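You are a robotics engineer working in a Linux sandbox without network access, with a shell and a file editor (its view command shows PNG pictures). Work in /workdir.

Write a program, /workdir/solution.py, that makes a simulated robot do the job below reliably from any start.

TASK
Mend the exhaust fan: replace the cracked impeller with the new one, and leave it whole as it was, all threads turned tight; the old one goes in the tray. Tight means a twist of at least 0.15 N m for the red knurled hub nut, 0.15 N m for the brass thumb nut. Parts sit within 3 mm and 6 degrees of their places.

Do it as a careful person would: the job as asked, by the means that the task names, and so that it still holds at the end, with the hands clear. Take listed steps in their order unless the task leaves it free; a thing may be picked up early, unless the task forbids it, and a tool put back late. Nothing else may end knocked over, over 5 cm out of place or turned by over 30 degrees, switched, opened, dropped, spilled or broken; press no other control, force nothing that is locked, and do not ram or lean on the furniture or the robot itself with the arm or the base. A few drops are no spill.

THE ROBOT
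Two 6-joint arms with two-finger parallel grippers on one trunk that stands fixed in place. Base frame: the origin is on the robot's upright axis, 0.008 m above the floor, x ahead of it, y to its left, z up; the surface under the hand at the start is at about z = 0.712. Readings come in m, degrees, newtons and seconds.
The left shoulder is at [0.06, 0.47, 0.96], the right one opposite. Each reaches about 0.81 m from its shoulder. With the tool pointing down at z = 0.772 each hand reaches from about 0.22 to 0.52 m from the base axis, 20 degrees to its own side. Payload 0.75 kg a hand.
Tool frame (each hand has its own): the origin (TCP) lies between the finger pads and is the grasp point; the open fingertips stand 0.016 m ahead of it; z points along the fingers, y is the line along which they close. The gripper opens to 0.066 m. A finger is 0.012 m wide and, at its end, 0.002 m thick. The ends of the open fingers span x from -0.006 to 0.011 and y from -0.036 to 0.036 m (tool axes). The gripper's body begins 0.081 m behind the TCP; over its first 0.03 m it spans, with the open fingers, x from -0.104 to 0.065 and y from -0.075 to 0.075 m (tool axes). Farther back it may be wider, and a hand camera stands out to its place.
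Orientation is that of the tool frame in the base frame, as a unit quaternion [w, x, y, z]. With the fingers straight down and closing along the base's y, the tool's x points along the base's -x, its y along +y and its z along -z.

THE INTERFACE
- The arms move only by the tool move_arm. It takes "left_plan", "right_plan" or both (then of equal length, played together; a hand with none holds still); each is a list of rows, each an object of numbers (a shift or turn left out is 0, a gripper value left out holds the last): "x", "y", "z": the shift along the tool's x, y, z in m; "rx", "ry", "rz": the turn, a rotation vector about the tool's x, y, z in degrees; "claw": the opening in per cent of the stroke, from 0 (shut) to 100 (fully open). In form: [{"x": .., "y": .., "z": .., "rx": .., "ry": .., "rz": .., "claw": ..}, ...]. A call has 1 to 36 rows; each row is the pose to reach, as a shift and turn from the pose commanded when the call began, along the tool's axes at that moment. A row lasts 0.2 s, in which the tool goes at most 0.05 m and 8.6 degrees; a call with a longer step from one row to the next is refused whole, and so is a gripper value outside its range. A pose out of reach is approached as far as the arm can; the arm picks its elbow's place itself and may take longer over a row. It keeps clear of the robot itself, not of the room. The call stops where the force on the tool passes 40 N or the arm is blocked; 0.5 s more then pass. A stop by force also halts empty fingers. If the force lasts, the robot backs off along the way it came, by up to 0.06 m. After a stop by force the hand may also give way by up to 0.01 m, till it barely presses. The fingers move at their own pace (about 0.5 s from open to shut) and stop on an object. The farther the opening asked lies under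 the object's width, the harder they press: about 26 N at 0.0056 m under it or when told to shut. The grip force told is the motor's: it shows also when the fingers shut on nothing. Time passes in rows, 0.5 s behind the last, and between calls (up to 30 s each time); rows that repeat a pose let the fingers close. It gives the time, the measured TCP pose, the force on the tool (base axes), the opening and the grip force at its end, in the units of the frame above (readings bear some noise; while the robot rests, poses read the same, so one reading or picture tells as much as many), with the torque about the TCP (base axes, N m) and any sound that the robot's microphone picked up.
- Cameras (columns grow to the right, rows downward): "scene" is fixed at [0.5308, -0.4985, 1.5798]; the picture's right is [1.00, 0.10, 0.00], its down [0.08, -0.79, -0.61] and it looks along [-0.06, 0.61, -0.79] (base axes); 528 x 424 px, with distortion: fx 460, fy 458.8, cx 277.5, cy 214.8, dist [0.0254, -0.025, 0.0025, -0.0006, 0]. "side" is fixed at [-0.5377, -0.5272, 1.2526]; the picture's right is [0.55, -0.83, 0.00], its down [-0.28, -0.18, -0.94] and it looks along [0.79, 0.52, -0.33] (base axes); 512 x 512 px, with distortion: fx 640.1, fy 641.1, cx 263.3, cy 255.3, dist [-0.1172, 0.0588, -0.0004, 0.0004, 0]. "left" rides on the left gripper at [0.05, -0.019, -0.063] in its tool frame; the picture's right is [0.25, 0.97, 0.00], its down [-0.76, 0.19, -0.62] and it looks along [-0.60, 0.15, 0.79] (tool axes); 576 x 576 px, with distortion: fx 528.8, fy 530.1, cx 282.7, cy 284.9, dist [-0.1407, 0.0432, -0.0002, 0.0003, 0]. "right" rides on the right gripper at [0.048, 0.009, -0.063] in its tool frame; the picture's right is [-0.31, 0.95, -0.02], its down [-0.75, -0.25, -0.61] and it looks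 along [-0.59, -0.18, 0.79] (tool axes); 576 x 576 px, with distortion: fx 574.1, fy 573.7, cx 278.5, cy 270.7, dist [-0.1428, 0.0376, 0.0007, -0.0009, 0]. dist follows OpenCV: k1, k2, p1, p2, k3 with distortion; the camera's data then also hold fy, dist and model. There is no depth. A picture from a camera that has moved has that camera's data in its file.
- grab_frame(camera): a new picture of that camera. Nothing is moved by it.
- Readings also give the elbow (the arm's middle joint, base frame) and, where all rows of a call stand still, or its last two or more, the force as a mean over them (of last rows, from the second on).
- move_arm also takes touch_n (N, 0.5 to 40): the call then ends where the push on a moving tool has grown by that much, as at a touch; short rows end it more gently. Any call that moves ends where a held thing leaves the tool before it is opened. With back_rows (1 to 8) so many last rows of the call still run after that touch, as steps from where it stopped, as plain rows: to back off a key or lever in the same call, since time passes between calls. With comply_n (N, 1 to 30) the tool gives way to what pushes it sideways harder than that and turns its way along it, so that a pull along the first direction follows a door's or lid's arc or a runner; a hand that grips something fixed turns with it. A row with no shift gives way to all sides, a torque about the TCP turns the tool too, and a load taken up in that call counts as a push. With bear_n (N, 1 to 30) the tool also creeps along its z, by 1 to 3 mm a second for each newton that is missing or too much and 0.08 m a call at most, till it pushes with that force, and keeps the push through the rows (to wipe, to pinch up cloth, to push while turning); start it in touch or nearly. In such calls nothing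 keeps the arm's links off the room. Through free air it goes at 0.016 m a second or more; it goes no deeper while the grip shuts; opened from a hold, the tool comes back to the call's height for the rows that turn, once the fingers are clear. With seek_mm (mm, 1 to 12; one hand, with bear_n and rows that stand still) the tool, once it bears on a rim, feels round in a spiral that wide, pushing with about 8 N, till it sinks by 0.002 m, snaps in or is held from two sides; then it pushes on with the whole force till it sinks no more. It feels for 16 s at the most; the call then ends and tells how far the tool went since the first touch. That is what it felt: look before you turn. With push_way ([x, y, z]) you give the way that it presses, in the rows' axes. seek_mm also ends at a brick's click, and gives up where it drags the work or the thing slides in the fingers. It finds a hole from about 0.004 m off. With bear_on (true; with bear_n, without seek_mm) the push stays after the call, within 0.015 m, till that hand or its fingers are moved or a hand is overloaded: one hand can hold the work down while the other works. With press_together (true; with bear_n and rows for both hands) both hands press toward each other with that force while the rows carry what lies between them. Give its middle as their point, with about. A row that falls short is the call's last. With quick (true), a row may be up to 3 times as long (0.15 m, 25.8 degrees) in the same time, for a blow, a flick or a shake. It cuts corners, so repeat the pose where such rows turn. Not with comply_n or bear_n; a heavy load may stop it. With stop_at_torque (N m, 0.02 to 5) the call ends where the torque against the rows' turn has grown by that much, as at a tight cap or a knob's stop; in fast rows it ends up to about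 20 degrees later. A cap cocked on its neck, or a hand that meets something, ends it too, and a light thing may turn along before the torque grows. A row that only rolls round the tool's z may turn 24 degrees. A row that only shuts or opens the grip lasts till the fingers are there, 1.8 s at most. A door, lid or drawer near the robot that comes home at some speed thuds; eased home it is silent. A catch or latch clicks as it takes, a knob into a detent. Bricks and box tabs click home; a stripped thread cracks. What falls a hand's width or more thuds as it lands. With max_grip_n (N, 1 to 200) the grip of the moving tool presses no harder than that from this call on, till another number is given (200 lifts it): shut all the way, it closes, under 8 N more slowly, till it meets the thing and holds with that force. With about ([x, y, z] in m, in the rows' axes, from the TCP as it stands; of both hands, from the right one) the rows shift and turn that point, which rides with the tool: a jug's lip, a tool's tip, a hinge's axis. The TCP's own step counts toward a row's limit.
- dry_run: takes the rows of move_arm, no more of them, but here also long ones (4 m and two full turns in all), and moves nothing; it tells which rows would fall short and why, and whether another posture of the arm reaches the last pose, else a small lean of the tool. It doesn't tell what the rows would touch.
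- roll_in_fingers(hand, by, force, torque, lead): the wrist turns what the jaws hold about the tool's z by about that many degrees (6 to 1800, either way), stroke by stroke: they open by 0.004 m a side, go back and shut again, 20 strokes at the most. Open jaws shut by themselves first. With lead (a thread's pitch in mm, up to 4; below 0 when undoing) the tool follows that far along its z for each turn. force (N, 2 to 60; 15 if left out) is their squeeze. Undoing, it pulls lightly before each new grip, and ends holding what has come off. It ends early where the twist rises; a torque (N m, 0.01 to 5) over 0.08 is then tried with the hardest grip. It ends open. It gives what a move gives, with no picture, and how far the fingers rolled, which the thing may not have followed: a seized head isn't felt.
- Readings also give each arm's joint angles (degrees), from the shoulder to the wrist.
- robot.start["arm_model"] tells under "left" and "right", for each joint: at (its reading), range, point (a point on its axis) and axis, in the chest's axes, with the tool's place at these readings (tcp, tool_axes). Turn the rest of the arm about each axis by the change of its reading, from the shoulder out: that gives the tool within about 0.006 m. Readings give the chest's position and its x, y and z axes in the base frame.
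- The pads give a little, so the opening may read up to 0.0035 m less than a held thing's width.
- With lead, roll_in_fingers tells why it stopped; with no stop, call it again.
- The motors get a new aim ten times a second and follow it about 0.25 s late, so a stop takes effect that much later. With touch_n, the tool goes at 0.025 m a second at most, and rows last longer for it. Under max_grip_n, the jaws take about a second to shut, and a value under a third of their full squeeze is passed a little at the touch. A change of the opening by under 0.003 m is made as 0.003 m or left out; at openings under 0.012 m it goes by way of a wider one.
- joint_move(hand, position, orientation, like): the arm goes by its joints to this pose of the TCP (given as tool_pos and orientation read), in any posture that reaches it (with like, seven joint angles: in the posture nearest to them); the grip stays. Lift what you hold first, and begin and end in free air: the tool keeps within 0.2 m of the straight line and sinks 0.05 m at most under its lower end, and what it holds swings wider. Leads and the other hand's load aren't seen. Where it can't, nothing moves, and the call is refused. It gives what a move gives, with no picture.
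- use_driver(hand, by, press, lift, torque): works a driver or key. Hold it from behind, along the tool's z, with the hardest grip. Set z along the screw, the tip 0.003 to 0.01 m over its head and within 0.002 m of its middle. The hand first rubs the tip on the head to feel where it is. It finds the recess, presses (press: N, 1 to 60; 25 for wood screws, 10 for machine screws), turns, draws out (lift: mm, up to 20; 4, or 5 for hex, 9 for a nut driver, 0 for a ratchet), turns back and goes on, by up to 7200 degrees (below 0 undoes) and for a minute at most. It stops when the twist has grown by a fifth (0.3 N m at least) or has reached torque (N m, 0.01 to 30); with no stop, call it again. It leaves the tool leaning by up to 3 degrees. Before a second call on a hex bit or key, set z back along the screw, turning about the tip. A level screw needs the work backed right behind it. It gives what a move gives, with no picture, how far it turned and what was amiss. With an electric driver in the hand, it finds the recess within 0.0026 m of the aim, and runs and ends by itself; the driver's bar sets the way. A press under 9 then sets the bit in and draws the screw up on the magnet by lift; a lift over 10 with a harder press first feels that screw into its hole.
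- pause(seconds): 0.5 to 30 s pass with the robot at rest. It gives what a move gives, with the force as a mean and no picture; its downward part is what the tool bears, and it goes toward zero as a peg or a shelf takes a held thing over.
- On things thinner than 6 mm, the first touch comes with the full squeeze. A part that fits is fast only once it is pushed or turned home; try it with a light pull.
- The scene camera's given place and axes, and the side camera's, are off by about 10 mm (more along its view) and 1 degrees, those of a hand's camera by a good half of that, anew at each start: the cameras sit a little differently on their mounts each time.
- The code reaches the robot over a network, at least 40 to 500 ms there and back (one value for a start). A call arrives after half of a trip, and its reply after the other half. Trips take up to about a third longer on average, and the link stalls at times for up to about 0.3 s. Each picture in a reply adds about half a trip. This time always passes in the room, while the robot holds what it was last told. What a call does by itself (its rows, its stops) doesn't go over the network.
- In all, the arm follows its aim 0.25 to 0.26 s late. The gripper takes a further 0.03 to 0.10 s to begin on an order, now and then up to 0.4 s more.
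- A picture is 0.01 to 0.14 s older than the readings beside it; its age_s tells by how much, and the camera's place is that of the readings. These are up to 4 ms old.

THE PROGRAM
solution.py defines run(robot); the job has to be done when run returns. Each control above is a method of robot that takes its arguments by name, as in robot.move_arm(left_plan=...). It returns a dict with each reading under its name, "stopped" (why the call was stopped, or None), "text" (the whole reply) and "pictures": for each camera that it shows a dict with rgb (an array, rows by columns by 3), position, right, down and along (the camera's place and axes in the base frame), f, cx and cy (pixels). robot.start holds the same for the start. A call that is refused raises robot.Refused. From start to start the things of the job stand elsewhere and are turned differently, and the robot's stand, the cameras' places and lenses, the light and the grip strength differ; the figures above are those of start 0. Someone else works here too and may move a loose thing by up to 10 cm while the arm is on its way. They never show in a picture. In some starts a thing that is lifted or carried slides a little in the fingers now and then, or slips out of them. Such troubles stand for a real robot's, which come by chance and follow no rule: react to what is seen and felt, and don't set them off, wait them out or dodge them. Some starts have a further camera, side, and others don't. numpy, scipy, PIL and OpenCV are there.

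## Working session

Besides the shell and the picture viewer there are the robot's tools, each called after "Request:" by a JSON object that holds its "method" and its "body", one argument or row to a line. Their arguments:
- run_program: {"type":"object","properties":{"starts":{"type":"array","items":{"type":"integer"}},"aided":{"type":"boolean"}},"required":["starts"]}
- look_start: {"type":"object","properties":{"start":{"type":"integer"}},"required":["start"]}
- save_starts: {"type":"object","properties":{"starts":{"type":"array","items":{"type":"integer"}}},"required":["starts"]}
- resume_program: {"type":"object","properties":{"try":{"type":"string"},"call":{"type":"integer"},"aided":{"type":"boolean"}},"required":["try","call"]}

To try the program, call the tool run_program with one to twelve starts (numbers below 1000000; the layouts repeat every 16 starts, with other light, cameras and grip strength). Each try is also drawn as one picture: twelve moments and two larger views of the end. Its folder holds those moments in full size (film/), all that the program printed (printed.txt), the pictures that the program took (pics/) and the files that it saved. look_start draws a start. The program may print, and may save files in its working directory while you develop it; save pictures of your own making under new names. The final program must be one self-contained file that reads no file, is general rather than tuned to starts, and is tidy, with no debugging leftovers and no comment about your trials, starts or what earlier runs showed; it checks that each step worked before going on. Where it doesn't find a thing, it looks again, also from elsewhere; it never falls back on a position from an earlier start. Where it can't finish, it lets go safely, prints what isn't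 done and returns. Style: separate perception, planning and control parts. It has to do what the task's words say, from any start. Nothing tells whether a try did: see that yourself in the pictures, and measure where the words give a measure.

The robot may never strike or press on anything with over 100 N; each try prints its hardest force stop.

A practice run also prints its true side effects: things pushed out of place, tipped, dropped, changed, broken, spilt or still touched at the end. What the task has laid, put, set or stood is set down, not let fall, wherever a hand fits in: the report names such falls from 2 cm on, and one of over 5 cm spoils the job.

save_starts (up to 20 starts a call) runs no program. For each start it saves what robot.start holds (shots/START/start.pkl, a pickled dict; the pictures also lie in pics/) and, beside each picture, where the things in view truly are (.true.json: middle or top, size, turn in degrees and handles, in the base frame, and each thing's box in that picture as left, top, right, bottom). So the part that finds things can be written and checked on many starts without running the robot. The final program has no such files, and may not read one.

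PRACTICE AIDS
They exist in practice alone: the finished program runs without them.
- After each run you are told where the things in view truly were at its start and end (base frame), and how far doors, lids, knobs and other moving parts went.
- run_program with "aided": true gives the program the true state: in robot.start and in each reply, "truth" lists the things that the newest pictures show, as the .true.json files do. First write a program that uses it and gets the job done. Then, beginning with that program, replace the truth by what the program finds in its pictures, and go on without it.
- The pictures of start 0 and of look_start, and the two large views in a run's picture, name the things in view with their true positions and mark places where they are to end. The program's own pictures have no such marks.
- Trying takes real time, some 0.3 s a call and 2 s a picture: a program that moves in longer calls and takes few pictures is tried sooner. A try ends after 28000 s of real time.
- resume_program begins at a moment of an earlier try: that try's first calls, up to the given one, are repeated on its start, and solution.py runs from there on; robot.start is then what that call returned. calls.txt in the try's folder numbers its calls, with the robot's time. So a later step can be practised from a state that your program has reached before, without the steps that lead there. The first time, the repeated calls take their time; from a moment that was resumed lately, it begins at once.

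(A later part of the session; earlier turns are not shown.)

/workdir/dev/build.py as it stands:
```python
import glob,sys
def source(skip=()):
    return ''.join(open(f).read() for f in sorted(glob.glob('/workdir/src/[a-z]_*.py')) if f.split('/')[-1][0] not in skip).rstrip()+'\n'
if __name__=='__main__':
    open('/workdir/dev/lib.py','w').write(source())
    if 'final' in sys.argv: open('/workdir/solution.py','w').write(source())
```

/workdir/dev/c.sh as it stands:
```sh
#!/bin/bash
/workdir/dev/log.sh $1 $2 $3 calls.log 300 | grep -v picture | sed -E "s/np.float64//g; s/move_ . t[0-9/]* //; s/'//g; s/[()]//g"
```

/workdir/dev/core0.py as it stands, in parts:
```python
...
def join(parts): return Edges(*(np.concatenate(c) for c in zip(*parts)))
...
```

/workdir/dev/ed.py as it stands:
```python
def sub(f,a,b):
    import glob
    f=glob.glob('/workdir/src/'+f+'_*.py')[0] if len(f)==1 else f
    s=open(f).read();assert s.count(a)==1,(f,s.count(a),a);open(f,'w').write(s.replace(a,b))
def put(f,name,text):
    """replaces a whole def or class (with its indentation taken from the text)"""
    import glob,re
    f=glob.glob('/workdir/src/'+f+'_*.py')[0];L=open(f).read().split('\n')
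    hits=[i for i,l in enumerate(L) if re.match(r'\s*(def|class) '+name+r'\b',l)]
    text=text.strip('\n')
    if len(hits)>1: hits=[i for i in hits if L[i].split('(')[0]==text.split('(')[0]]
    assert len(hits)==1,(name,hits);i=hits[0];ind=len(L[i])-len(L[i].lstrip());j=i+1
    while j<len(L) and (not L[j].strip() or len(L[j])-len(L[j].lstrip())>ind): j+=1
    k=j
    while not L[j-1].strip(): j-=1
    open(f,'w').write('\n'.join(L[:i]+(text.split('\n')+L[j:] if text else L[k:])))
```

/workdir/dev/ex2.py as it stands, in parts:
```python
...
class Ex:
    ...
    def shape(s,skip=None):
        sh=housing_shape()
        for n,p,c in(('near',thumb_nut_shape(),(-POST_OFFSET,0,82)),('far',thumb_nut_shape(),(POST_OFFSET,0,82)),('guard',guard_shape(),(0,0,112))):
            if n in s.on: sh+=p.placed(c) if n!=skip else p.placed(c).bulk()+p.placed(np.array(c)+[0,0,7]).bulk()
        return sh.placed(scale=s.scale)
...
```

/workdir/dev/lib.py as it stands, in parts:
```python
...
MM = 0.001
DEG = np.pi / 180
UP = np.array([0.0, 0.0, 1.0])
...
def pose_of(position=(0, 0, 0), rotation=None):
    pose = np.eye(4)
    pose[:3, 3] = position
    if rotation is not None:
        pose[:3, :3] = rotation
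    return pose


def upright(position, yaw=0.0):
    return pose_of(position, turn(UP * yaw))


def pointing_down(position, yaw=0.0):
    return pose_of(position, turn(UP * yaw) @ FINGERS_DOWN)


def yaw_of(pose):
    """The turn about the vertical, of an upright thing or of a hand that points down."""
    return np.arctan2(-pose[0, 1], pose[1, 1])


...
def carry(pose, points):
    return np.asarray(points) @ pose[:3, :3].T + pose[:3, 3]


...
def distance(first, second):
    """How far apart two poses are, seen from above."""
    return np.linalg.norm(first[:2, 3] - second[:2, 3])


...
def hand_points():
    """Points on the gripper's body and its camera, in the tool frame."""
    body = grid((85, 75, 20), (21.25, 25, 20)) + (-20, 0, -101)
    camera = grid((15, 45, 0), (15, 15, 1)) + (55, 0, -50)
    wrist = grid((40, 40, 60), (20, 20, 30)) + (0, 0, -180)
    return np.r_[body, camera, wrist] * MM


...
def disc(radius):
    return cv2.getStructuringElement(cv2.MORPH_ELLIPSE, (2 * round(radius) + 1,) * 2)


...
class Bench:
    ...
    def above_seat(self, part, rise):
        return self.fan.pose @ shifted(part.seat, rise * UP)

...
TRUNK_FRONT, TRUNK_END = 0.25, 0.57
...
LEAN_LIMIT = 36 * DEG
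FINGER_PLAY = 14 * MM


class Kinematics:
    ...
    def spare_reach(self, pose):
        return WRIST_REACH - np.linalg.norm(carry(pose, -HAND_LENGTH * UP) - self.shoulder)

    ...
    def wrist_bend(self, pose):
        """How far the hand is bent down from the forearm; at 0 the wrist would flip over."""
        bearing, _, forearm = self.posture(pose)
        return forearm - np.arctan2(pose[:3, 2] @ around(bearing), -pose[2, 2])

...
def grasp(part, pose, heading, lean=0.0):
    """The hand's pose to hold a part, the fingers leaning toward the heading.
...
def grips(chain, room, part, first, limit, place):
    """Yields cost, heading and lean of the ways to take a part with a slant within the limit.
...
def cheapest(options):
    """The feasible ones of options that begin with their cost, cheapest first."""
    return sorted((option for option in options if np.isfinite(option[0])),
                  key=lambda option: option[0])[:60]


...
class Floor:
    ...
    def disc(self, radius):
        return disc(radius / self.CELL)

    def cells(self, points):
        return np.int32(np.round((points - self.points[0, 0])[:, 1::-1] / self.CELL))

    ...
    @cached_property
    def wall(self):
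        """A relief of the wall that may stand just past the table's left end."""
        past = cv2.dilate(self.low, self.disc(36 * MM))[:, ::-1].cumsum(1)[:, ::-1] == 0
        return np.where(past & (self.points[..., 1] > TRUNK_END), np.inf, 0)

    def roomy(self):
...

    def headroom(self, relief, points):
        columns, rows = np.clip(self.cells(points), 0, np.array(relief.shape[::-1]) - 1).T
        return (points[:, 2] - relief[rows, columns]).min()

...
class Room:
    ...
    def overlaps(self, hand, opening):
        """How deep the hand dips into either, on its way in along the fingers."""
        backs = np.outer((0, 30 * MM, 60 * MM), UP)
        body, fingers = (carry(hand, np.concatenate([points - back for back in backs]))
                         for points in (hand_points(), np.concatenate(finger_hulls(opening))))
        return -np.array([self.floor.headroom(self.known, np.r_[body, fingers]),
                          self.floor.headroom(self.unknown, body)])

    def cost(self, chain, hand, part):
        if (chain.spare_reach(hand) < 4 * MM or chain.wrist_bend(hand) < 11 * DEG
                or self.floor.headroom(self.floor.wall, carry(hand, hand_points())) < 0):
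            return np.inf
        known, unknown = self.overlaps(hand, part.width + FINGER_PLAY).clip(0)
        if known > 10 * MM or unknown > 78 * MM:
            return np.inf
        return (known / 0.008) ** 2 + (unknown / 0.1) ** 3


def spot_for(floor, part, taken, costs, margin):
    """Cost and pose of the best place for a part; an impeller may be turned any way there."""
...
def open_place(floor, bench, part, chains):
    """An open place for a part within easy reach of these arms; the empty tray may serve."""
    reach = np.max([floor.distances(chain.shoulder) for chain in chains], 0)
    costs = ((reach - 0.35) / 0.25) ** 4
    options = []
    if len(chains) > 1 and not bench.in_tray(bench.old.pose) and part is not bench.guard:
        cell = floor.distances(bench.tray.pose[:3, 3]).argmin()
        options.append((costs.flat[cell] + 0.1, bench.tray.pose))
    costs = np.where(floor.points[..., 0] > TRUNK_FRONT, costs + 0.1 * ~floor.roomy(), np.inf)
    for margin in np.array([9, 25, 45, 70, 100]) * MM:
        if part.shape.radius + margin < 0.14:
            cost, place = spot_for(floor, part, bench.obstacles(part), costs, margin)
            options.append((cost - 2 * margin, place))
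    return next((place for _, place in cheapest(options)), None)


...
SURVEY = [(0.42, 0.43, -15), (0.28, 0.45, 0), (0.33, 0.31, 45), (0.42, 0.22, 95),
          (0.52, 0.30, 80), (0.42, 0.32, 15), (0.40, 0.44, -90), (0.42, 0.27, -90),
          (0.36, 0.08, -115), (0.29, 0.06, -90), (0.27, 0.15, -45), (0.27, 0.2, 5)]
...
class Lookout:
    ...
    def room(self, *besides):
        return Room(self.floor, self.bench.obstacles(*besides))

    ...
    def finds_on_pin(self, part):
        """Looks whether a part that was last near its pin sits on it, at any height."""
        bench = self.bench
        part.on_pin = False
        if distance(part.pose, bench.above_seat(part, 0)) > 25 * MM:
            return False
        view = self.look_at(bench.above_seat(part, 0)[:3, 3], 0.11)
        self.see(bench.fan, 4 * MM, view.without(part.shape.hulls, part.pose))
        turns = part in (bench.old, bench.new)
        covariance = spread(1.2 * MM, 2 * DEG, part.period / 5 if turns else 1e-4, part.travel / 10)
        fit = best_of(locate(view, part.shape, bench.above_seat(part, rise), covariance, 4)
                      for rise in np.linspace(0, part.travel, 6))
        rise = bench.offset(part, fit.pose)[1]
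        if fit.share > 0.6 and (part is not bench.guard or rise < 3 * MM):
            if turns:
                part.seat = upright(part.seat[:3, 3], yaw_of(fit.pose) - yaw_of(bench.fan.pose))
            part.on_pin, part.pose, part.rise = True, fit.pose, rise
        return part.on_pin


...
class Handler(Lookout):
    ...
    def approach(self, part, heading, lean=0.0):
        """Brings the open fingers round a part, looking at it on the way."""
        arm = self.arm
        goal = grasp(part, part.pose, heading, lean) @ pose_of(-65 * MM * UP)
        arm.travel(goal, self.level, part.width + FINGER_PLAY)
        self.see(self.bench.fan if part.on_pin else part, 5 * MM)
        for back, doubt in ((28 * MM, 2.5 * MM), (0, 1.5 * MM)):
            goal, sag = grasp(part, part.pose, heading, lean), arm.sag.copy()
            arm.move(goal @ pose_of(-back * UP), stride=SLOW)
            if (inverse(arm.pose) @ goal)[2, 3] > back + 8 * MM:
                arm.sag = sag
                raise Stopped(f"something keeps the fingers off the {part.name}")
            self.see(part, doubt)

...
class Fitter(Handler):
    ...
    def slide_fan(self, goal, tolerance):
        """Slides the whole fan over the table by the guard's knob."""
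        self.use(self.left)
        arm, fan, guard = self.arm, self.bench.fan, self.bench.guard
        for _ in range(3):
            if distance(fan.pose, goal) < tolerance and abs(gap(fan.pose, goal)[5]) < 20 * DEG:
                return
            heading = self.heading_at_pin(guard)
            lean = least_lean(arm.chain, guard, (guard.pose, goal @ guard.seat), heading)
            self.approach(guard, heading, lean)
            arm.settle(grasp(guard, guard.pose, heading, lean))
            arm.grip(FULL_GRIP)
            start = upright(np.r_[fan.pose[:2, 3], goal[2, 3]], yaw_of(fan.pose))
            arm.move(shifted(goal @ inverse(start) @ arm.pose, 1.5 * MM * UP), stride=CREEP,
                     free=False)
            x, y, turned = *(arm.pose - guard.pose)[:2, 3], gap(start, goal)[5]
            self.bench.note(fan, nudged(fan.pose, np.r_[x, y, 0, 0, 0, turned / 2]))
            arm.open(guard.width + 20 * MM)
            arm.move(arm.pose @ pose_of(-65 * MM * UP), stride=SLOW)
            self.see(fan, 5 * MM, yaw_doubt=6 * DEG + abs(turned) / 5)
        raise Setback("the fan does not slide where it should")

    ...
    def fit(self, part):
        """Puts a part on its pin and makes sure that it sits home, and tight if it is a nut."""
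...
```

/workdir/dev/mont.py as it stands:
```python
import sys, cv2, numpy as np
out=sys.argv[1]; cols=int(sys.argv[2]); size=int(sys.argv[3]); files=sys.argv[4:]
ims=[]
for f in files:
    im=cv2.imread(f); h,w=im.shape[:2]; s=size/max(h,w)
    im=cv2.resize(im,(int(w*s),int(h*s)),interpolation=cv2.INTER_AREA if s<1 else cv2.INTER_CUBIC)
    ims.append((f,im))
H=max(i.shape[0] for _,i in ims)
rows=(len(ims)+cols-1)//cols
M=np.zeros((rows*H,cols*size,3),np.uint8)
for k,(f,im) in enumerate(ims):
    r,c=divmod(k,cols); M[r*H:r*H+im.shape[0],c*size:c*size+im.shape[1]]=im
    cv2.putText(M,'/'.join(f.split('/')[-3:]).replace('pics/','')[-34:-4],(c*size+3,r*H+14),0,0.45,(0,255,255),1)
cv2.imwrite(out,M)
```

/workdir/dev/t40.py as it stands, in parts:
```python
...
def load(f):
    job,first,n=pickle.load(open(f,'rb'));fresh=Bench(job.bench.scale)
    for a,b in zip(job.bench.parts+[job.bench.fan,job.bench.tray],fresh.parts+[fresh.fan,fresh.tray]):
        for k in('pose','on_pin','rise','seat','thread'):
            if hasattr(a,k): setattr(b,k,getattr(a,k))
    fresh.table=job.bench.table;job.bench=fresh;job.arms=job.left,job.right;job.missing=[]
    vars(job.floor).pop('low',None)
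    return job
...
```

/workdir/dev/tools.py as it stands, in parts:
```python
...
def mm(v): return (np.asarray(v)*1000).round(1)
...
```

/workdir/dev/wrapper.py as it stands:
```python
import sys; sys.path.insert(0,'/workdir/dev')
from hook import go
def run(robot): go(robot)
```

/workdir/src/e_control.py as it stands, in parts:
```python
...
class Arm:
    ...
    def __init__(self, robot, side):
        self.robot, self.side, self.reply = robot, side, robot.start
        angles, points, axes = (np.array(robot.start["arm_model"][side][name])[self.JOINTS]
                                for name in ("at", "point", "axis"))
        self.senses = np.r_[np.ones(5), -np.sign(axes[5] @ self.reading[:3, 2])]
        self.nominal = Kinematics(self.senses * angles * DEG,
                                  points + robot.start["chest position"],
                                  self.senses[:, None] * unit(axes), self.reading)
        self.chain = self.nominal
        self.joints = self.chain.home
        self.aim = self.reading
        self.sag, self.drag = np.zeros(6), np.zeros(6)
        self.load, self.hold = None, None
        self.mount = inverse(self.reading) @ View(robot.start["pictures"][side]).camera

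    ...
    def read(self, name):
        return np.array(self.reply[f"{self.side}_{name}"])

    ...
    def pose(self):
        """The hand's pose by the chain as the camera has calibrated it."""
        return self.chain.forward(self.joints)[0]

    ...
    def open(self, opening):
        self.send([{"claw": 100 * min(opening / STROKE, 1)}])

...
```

View /workdir/v/a.png

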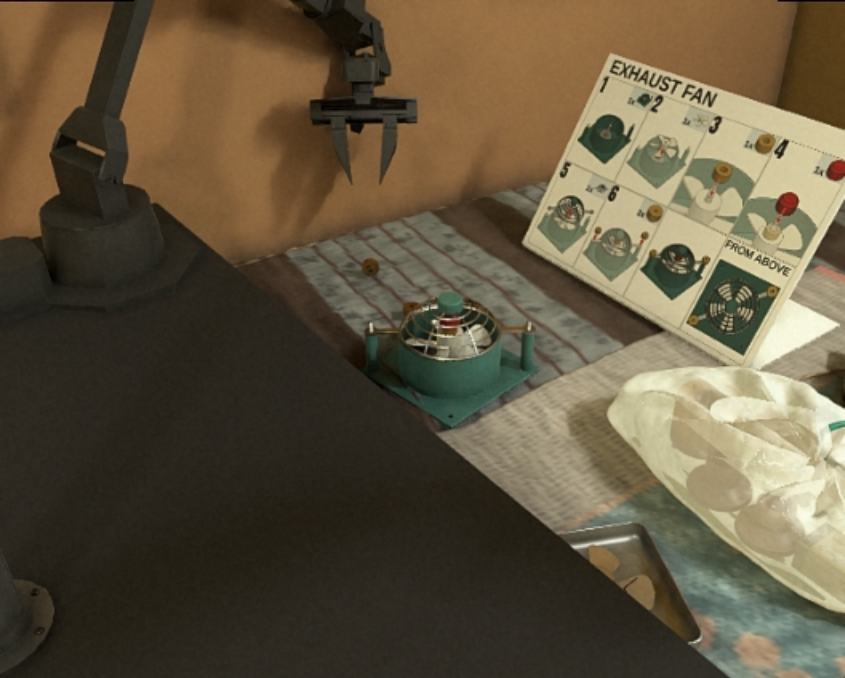

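```bash
cd /workdir && grep -H "leant" runs/0{39,41,43,44,45,46}_*/calls.log | sed -E 's/\{.*\}//' | cut -c1-230; cd dev; cat > t73.py <<'E'
from tools import *
import hook
seen=set();ims=[];L=[]
for d in sorted(glob.glob('/workdir/runs/04[13]_start*')+glob.glob('/workdir/runs/039_start*'),reverse=True):
    s=int(d.split('start')[1])
    if s%16 in seen: continue
    fs=sorted(glob.glob(d+'/state_*'),key=lambda f:int(f.split('state_')[1].split('_')[0]))
    job=pickle.load(open(fs[2],'rb'))[0];f=job.floor
    if f is None: continue
    seen.add(s%16)
    f.__dict__.pop('wall',None)
    out=[]
    for x in(.25,.3,.4,.5,.6):
        i=int((x-.12)/f.CELL);y=f.points[i,:,1]
        out.append('%3d/%3d'%(1000*y[f.table[i]>0].max(initial=0),1000*y[f.wall[i]>0].min(initial=.999)))
    print(s%16,d[-12:],out)
E
python t73.py | sort -n
```

```text
0 043_start128 ['  0/706', ' 90/706', '531/684', '657/702', '648/693']
1 043_start129 ['531/783', '675/783', '697/738', '693/738', '738/783']
2 043_start130 ['  0/666', ' 63/666', '616/657', '616/657', '594/634']
3 /039_start99 [' 22/684', '211/684', '634/679', '639/679', '616/661']
4 039_start100 ['  0/706', '180/706', '657/702', '661/702', '657/697']
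5 043_start133 ['  0/999', '648/999', '666/711', '679/720', '684/733']
6 043_start134 ['549/999', '724/999', '738/783', '751/837', '540/742']
7 043_start135 ['562/670', '553/670', '598/643', '603/643', '589/634']
8 043_start136 ['  0/711', '558/711', '612/657', '625/670', '634/679']
9 043_start137 ['297/630', '558/630', '580/621', '562/607', '540/580']
10 043_start138 ['396/657', '585/657', '616/657', '603/643', '585/625']
11 039_start107 ['580/729', '598/729', '634/679', '630/675', '639/679']
12 043_start140 ['621/769', '648/769', '697/738', '697/742', '711/756']
13 043_start141 ['553/814', '630/814', '711/751', '715/760', '774/814']
14 043_start142 ['  0/661', '135/661', '594/652', '616/657', '585/630']
15 041_start127 [' 58/625', '256/625', '580/625', '571/612', '553/594']
```

```bash
cd /workdir && cat > dev/g.py <<'E'
"""pictures of an unaided run between two calls"""
import glob,json,subprocess,sys
run,a,b=sys.argv[1],int(sys.argv[2]),int(sys.argv[3])
L=open(f'/workdir/runs/{run}/calls.txt').read().split('\n')
fs=sorted([f for f in glob.glob(f'runs/{run}/pics/*.png') if '/000_' not in f],key=lambda f:int(f.split('/')[-1].split('_')[0]))
pic=0;out=[];sel=[]
for i,l in enumerate(L,1):
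    if 'grab' in l: pic+=1
    if a<=i<=b:
        if 'grab' in l and pic<=len(fs): sel.append(fs[pic-1]);l+=':'+fs[pic-1].split('/')[-1][:3]+str([round(1000*x) for x in json.load(open(fs[pic-1][:-3]+'json'))['position']])
        out.append(l.replace(' s move_arm','').replace('s grab_frame','G'))
print('; '.join(out))
subprocess.run(['python','dev/mont.py','v/a.png','4','300']+sel[:16])
E
python dev/g.py 047_start221 312 356
```

```text
312 623.1; 313 625.9; 314 625.9 G:354[401, 309, 872]; 315 629.2; 316 629.3 G:356[402, 308, 889]; 317 629.7 s dry_run; 318 634.0; 319 634.1 G:359[406, 479, 813]; 320 637.2; 321 638.2; 322 639.1; 323 641.8; 324 641.8 G:364[407, 478, 834]; 325 646.4; 326 646.4 G:366[339, 334, 923]; 327 647.4; 328 650.0; 329 650.8 s joint_move; 330 654.0; 331 654.0 G:372[278, 362, 1004]; 332 660.1; 333 660.1 G:374[272, 365, 1012]; 334 662.8; 335 665.3; 336 666.1 s joint_move; 337 669.3; 338 669.4 G:379[336, 337, 922]; 339 672.6; 340 672.6 G:381[338, 336, 923]; 341 676.5; 342 676.5 G:383[401, 315, 910]; 343 679.3; 344 679.4 G:385[403, 314, 874]; 345 682.0; 346 682.0 G:387[402, 315, 845]; 347 683.5; 348 686.3; 349 686.4 G:390[403, 315, 859]; 350 691.9; 351 691.9 G:393[403, 315, 903]; 352 692.3 s dry_run; 353 697.0; 354 697.0 G:396[512, 510, 828]; 355 700.1; 356 701.1
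```

View /workdir/v/a.png

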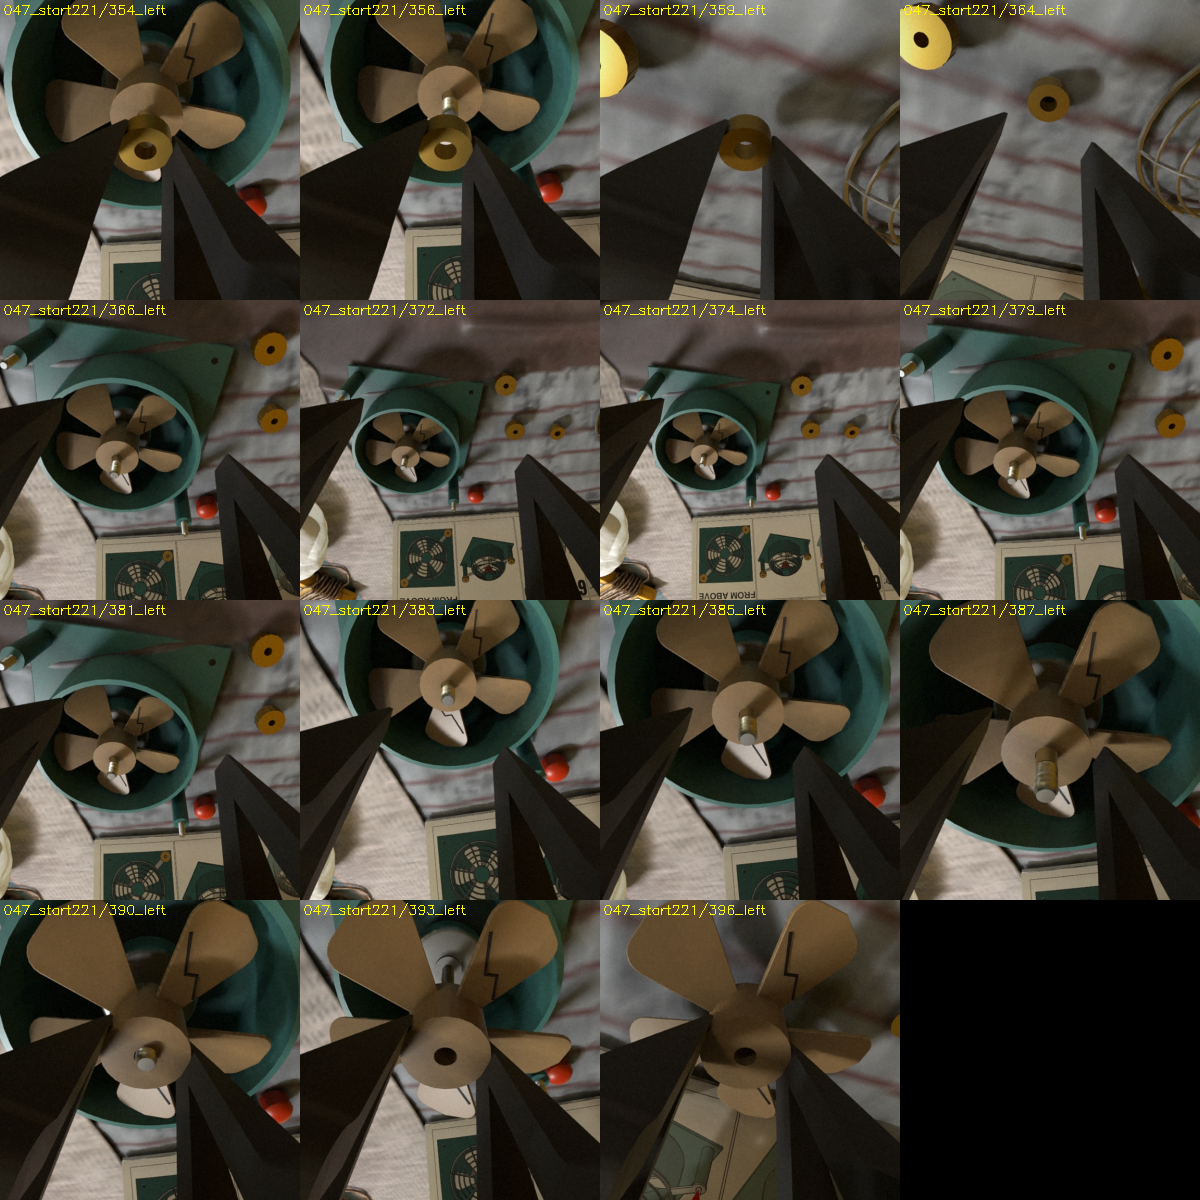

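```bash
cd /workdir && python - <<'E'
import sys; sys.path.insert(0,'dev')
from ed import *
sub('f','''        part.on_pin = False
        if distance(part.pose, bench.above_seat(part, 0)) > 25 * MM:
            return False
''','''        if distance(part.pose, bench.above_seat(part, 0)) > 25 * MM:
            part.on_pin = False
            return False
''')
sub('f','''        if fit.share > 0.6 and (part is not bench.guard or rise < 3 * MM):
            if turns:
                part.seat = upright(part.seat[:3, 3], yaw_of(fit.pose) - yaw_of(bench.fan.pose))
            part.on_pin, part.pose, part.rise = True, fit.pose, rise
''','''        part.on_pin = fit.share > 0.6 and (part is not bench.guard or rise < 3 * MM)
        if part.on_pin:
            part.pose, part.rise = fit.pose, rise
            if turns:
                part.seat = upright(part.seat[:3, 3], yaw_of(fit.pose) - yaw_of(bench.fan.pose))
''')
sub('d','''    def wall(self):
        """A relief of the wall that may stand just past the table's left end."""
        past = cv2.dilate(self.low, self.disc(36 * MM))[:, ::-1].cumsum(1)[:, ::-1] == 0
        return np.where(past & (self.points[..., 1] > TRUNK_END), np.inf, 0)
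''','''    def to_wall(self):
        """How far each place is from the wall that may stand just past the table's left end."""
        before = cv2.dilate(self.low, self.disc(36 * MM))[:, ::-1].cumsum(1)[:, ::-1] > 0
        before |= self.points[..., 1] < TRUNK_END
        return self.CELL * cv2.distanceTransform(np.uint8(before), cv2.DIST_L2, 5)
''')
put('d','headroom','''
    def values(self, chart, points):
        columns, rows = np.clip(self.cells(points), 0, np.array(chart.shape[::-1]) - 1).T
        return chart[rows, columns]

    def headroom(self, relief, points):
        return (points[:, 2] - self.values(relief, points)).min()
''')
put('d','cost','''
    def cost(self, chain, hand, part):
        way_in = carry(hand, np.r_[hand_points(), hand_points() - RUN_UP * UP])
        to_wall = self.floor.values(self.floor.to_wall, way_in).min()
        if chain.spare_reach(hand) < 4 * MM or chain.wrist_bend(hand) < 11 * DEG or not to_wall:
            return np.inf
        known, unknown = self.overlaps(hand, part.width + FINGER_PLAY).clip(0)
        if known > 10 * MM or unknown > 78 * MM:
            return np.inf
        return (known / 0.008) ** 2 + (unknown / 0.1) ** 3 + max(3 - to_wall / 0.018, 0) ** 2
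''')
sub('d','''FINGER_PLAY = 14 * MM
''','''FINGER_PLAY = 14 * MM
RUN_UP = 65 * MM
''')
sub('d','''        backs = np.outer((0, 30 * MM, 60 * MM), UP)
''','''        backs = np.outer((0, RUN_UP / 2, RUN_UP), UP)
''')
sub('d','''    costs = ((reach - 0.35) / 0.25) ** 4
''','''    costs = ((reach - 0.35) / 0.25) ** 4 + 1.5 * (0.27 - floor.to_wall).clip(0)
''')
sub('f','''lean) @ pose_of(-65 * MM * UP)''','''lean) @ pose_of(-RUN_UP * UP)''')
sub('f','''arm.pose @ pose_of(-65 * MM * UP)''','''arm.pose @ pose_of(-RUN_UP * UP)''')
E
python dev/build.py; cd dev; cat > t74.py <<'E'
from tools import *
import hook
from scipy.spatial.transform import Rotation as R
fs=sorted(glob.glob('/workdir/runs/043_start135/state_*'),key=lambda f:int(f.split('state_')[1].split('_')[0]))
job=pickle.load(open(fs[-2],'rb'))[0];f=job.floor;b=job.bench
hand=pose_of((0.4365,0.4778,0.845),R.from_quat([0.85,0.437,-0.265,0.128]).as_matrix())
print('at the touch',f.values(f.to_wall,carry(hand,hand_points())).min())
for run in('043_start135','043_start137','041_start127'):
  fs=sorted(glob.glob(f'/workdir/runs/{run}/state_*'),key=lambda f:int(f.split('state_')[1].split('_')[0]))
  job=pickle.load(open(fs[-2],'rb'))[0];f=job.floor;b=job.bench;p=b.near_nut;ch=job.left.chain
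  print(run,'place',mm(open_place(f,b,p,{ch})[:3,3]),'fan',mm(b.fan.pose[:3,3]))
  print('  survey',[round(1000*f.values(f.to_wall,carry(pointing_down((x,y,1),a*DEG),hand_points())).min()) for x,y,a in SURVEY])
  edge=f.points[62,:,1][f.table[62]>0].max()
  for d in(.1,.07,.04,.02):
    p.pose=upright((.4,edge-d,b.table));room=job.room(p)
    for lim in(2*DEG,np.inf):
        o=cheapest(grips(ch,room,p,0,lim,None))[:1]
        print('  ',d,[(round(c,2),round(h/DEG),round(l/DEG),round(1000*f.values(f.to_wall,carry(grasp(p,p.pose,h,l),hand_points())).min())) for c,h,l in o],end='')
    print()
E
python t74.py | sed 's/np.float64//g'
```

```text
at the touch 0.009
043_start135 place [493.5 373.5 710.8] fan [357.5 193.  710.4]
  survey [128, 117, 214, 310, 228, 225, 130, 298, 486, 522, 417, 363]
   0.1 [((0.0), 0, 0, 68)]   0.1 [((0.0), 0, 0, 68)]
   0.07 [((0.95), -90, 0, 40)]   0.07 [((0.25), -90, -6, 49)]
   0.04 [((6.64), -90, 0, 9)]   0.04 [((0.67), -90, -33, 54)]
   0.02 []   0.02 [((1.33), -90, -36, 40)]
043_start137 place [390.  346.5 725.1] fan [361.2 127.5 725.2]
  survey [106, 95, 192, 270, 186, 182, 102, 265, 459, 499, 382, 342]
   0.1 [((0.08), -90, 0, 65)]   0.1 [((0.08), -90, 0, 65)]
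   0.07 [((1.39), -90, 0, 36)]   0.07 [((0.35), -90, -15, 54)]
   0.04 [((7.95), -90, 0, 4)]   0.04 [((0.72), -90, -36, 54)]
   0.02 []   0.02 [((1.76), -90, -36, 36)]
041_start127 place [444.  373.5 726.3] fan [405.9 176.8 726.4]
  survey [103, 94, 189, 279, 196, 190, 111, 273, 454, 495, 378, 338]
   0.1 [((0.0), 0, 0, 55)]   0.1 [((0.0), 0, 0, 55)]
   0.07 [((1.03), -90, 0, 40)]   0.07 [((0.28), -90, -6, 49)]
   0.04 [((6.64), -90, 0, 9)]   0.04 [((0.66), -90, -33, 54)]
   0.02 []   0.02 [((1.33), -90, -36, 40)]
```

```bash
cd /workdir && python - <<'E'
import sys; sys.path.insert(0,'dev')
from ed import *
put('d','cost','''
    def cost(self, chain, hand, part):
        if chain.spare_reach(hand) < 4 * MM or chain.wrist_bend(hand) < 11 * DEG:
            return np.inf
        way_in = carry(hand, np.r_[hand_points(), hand_points() - RUN_UP * UP])
        to_wall = self.floor.values(self.floor.to_wall, way_in).min()
        known, unknown = self.overlaps(hand, part.width + FINGER_PLAY).clip(0)
        if known > 10 * MM or unknown > 78 * MM or to_wall < 17 * MM:
            return np.inf
        return (known / 0.008) ** 2 + (unknown / 0.1) ** 3 + max(3 - to_wall / 0.018, 0) ** 2
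''')
E
python dev/build.py; cp dev/wrapper.py solution.py; grep -n "wall" dev/hook.py; grep -hoE "see fan \[[^]]*\]( \[[^]]*\])? [01]\.[0-9]+/[0-9]+" runs/04[13]_*/out.txt | grep -oE "[01]\.[0-9]+/" | tr -d / | sort -n | awk '{a[NR]=$1}END{print NR,a[1],a[2],a[5],a[10],a[int(NR/20)],a[int(NR/2)]}'
```

```text
1090 0.56 0.58 0.68 0.72 0.77 0.88
```

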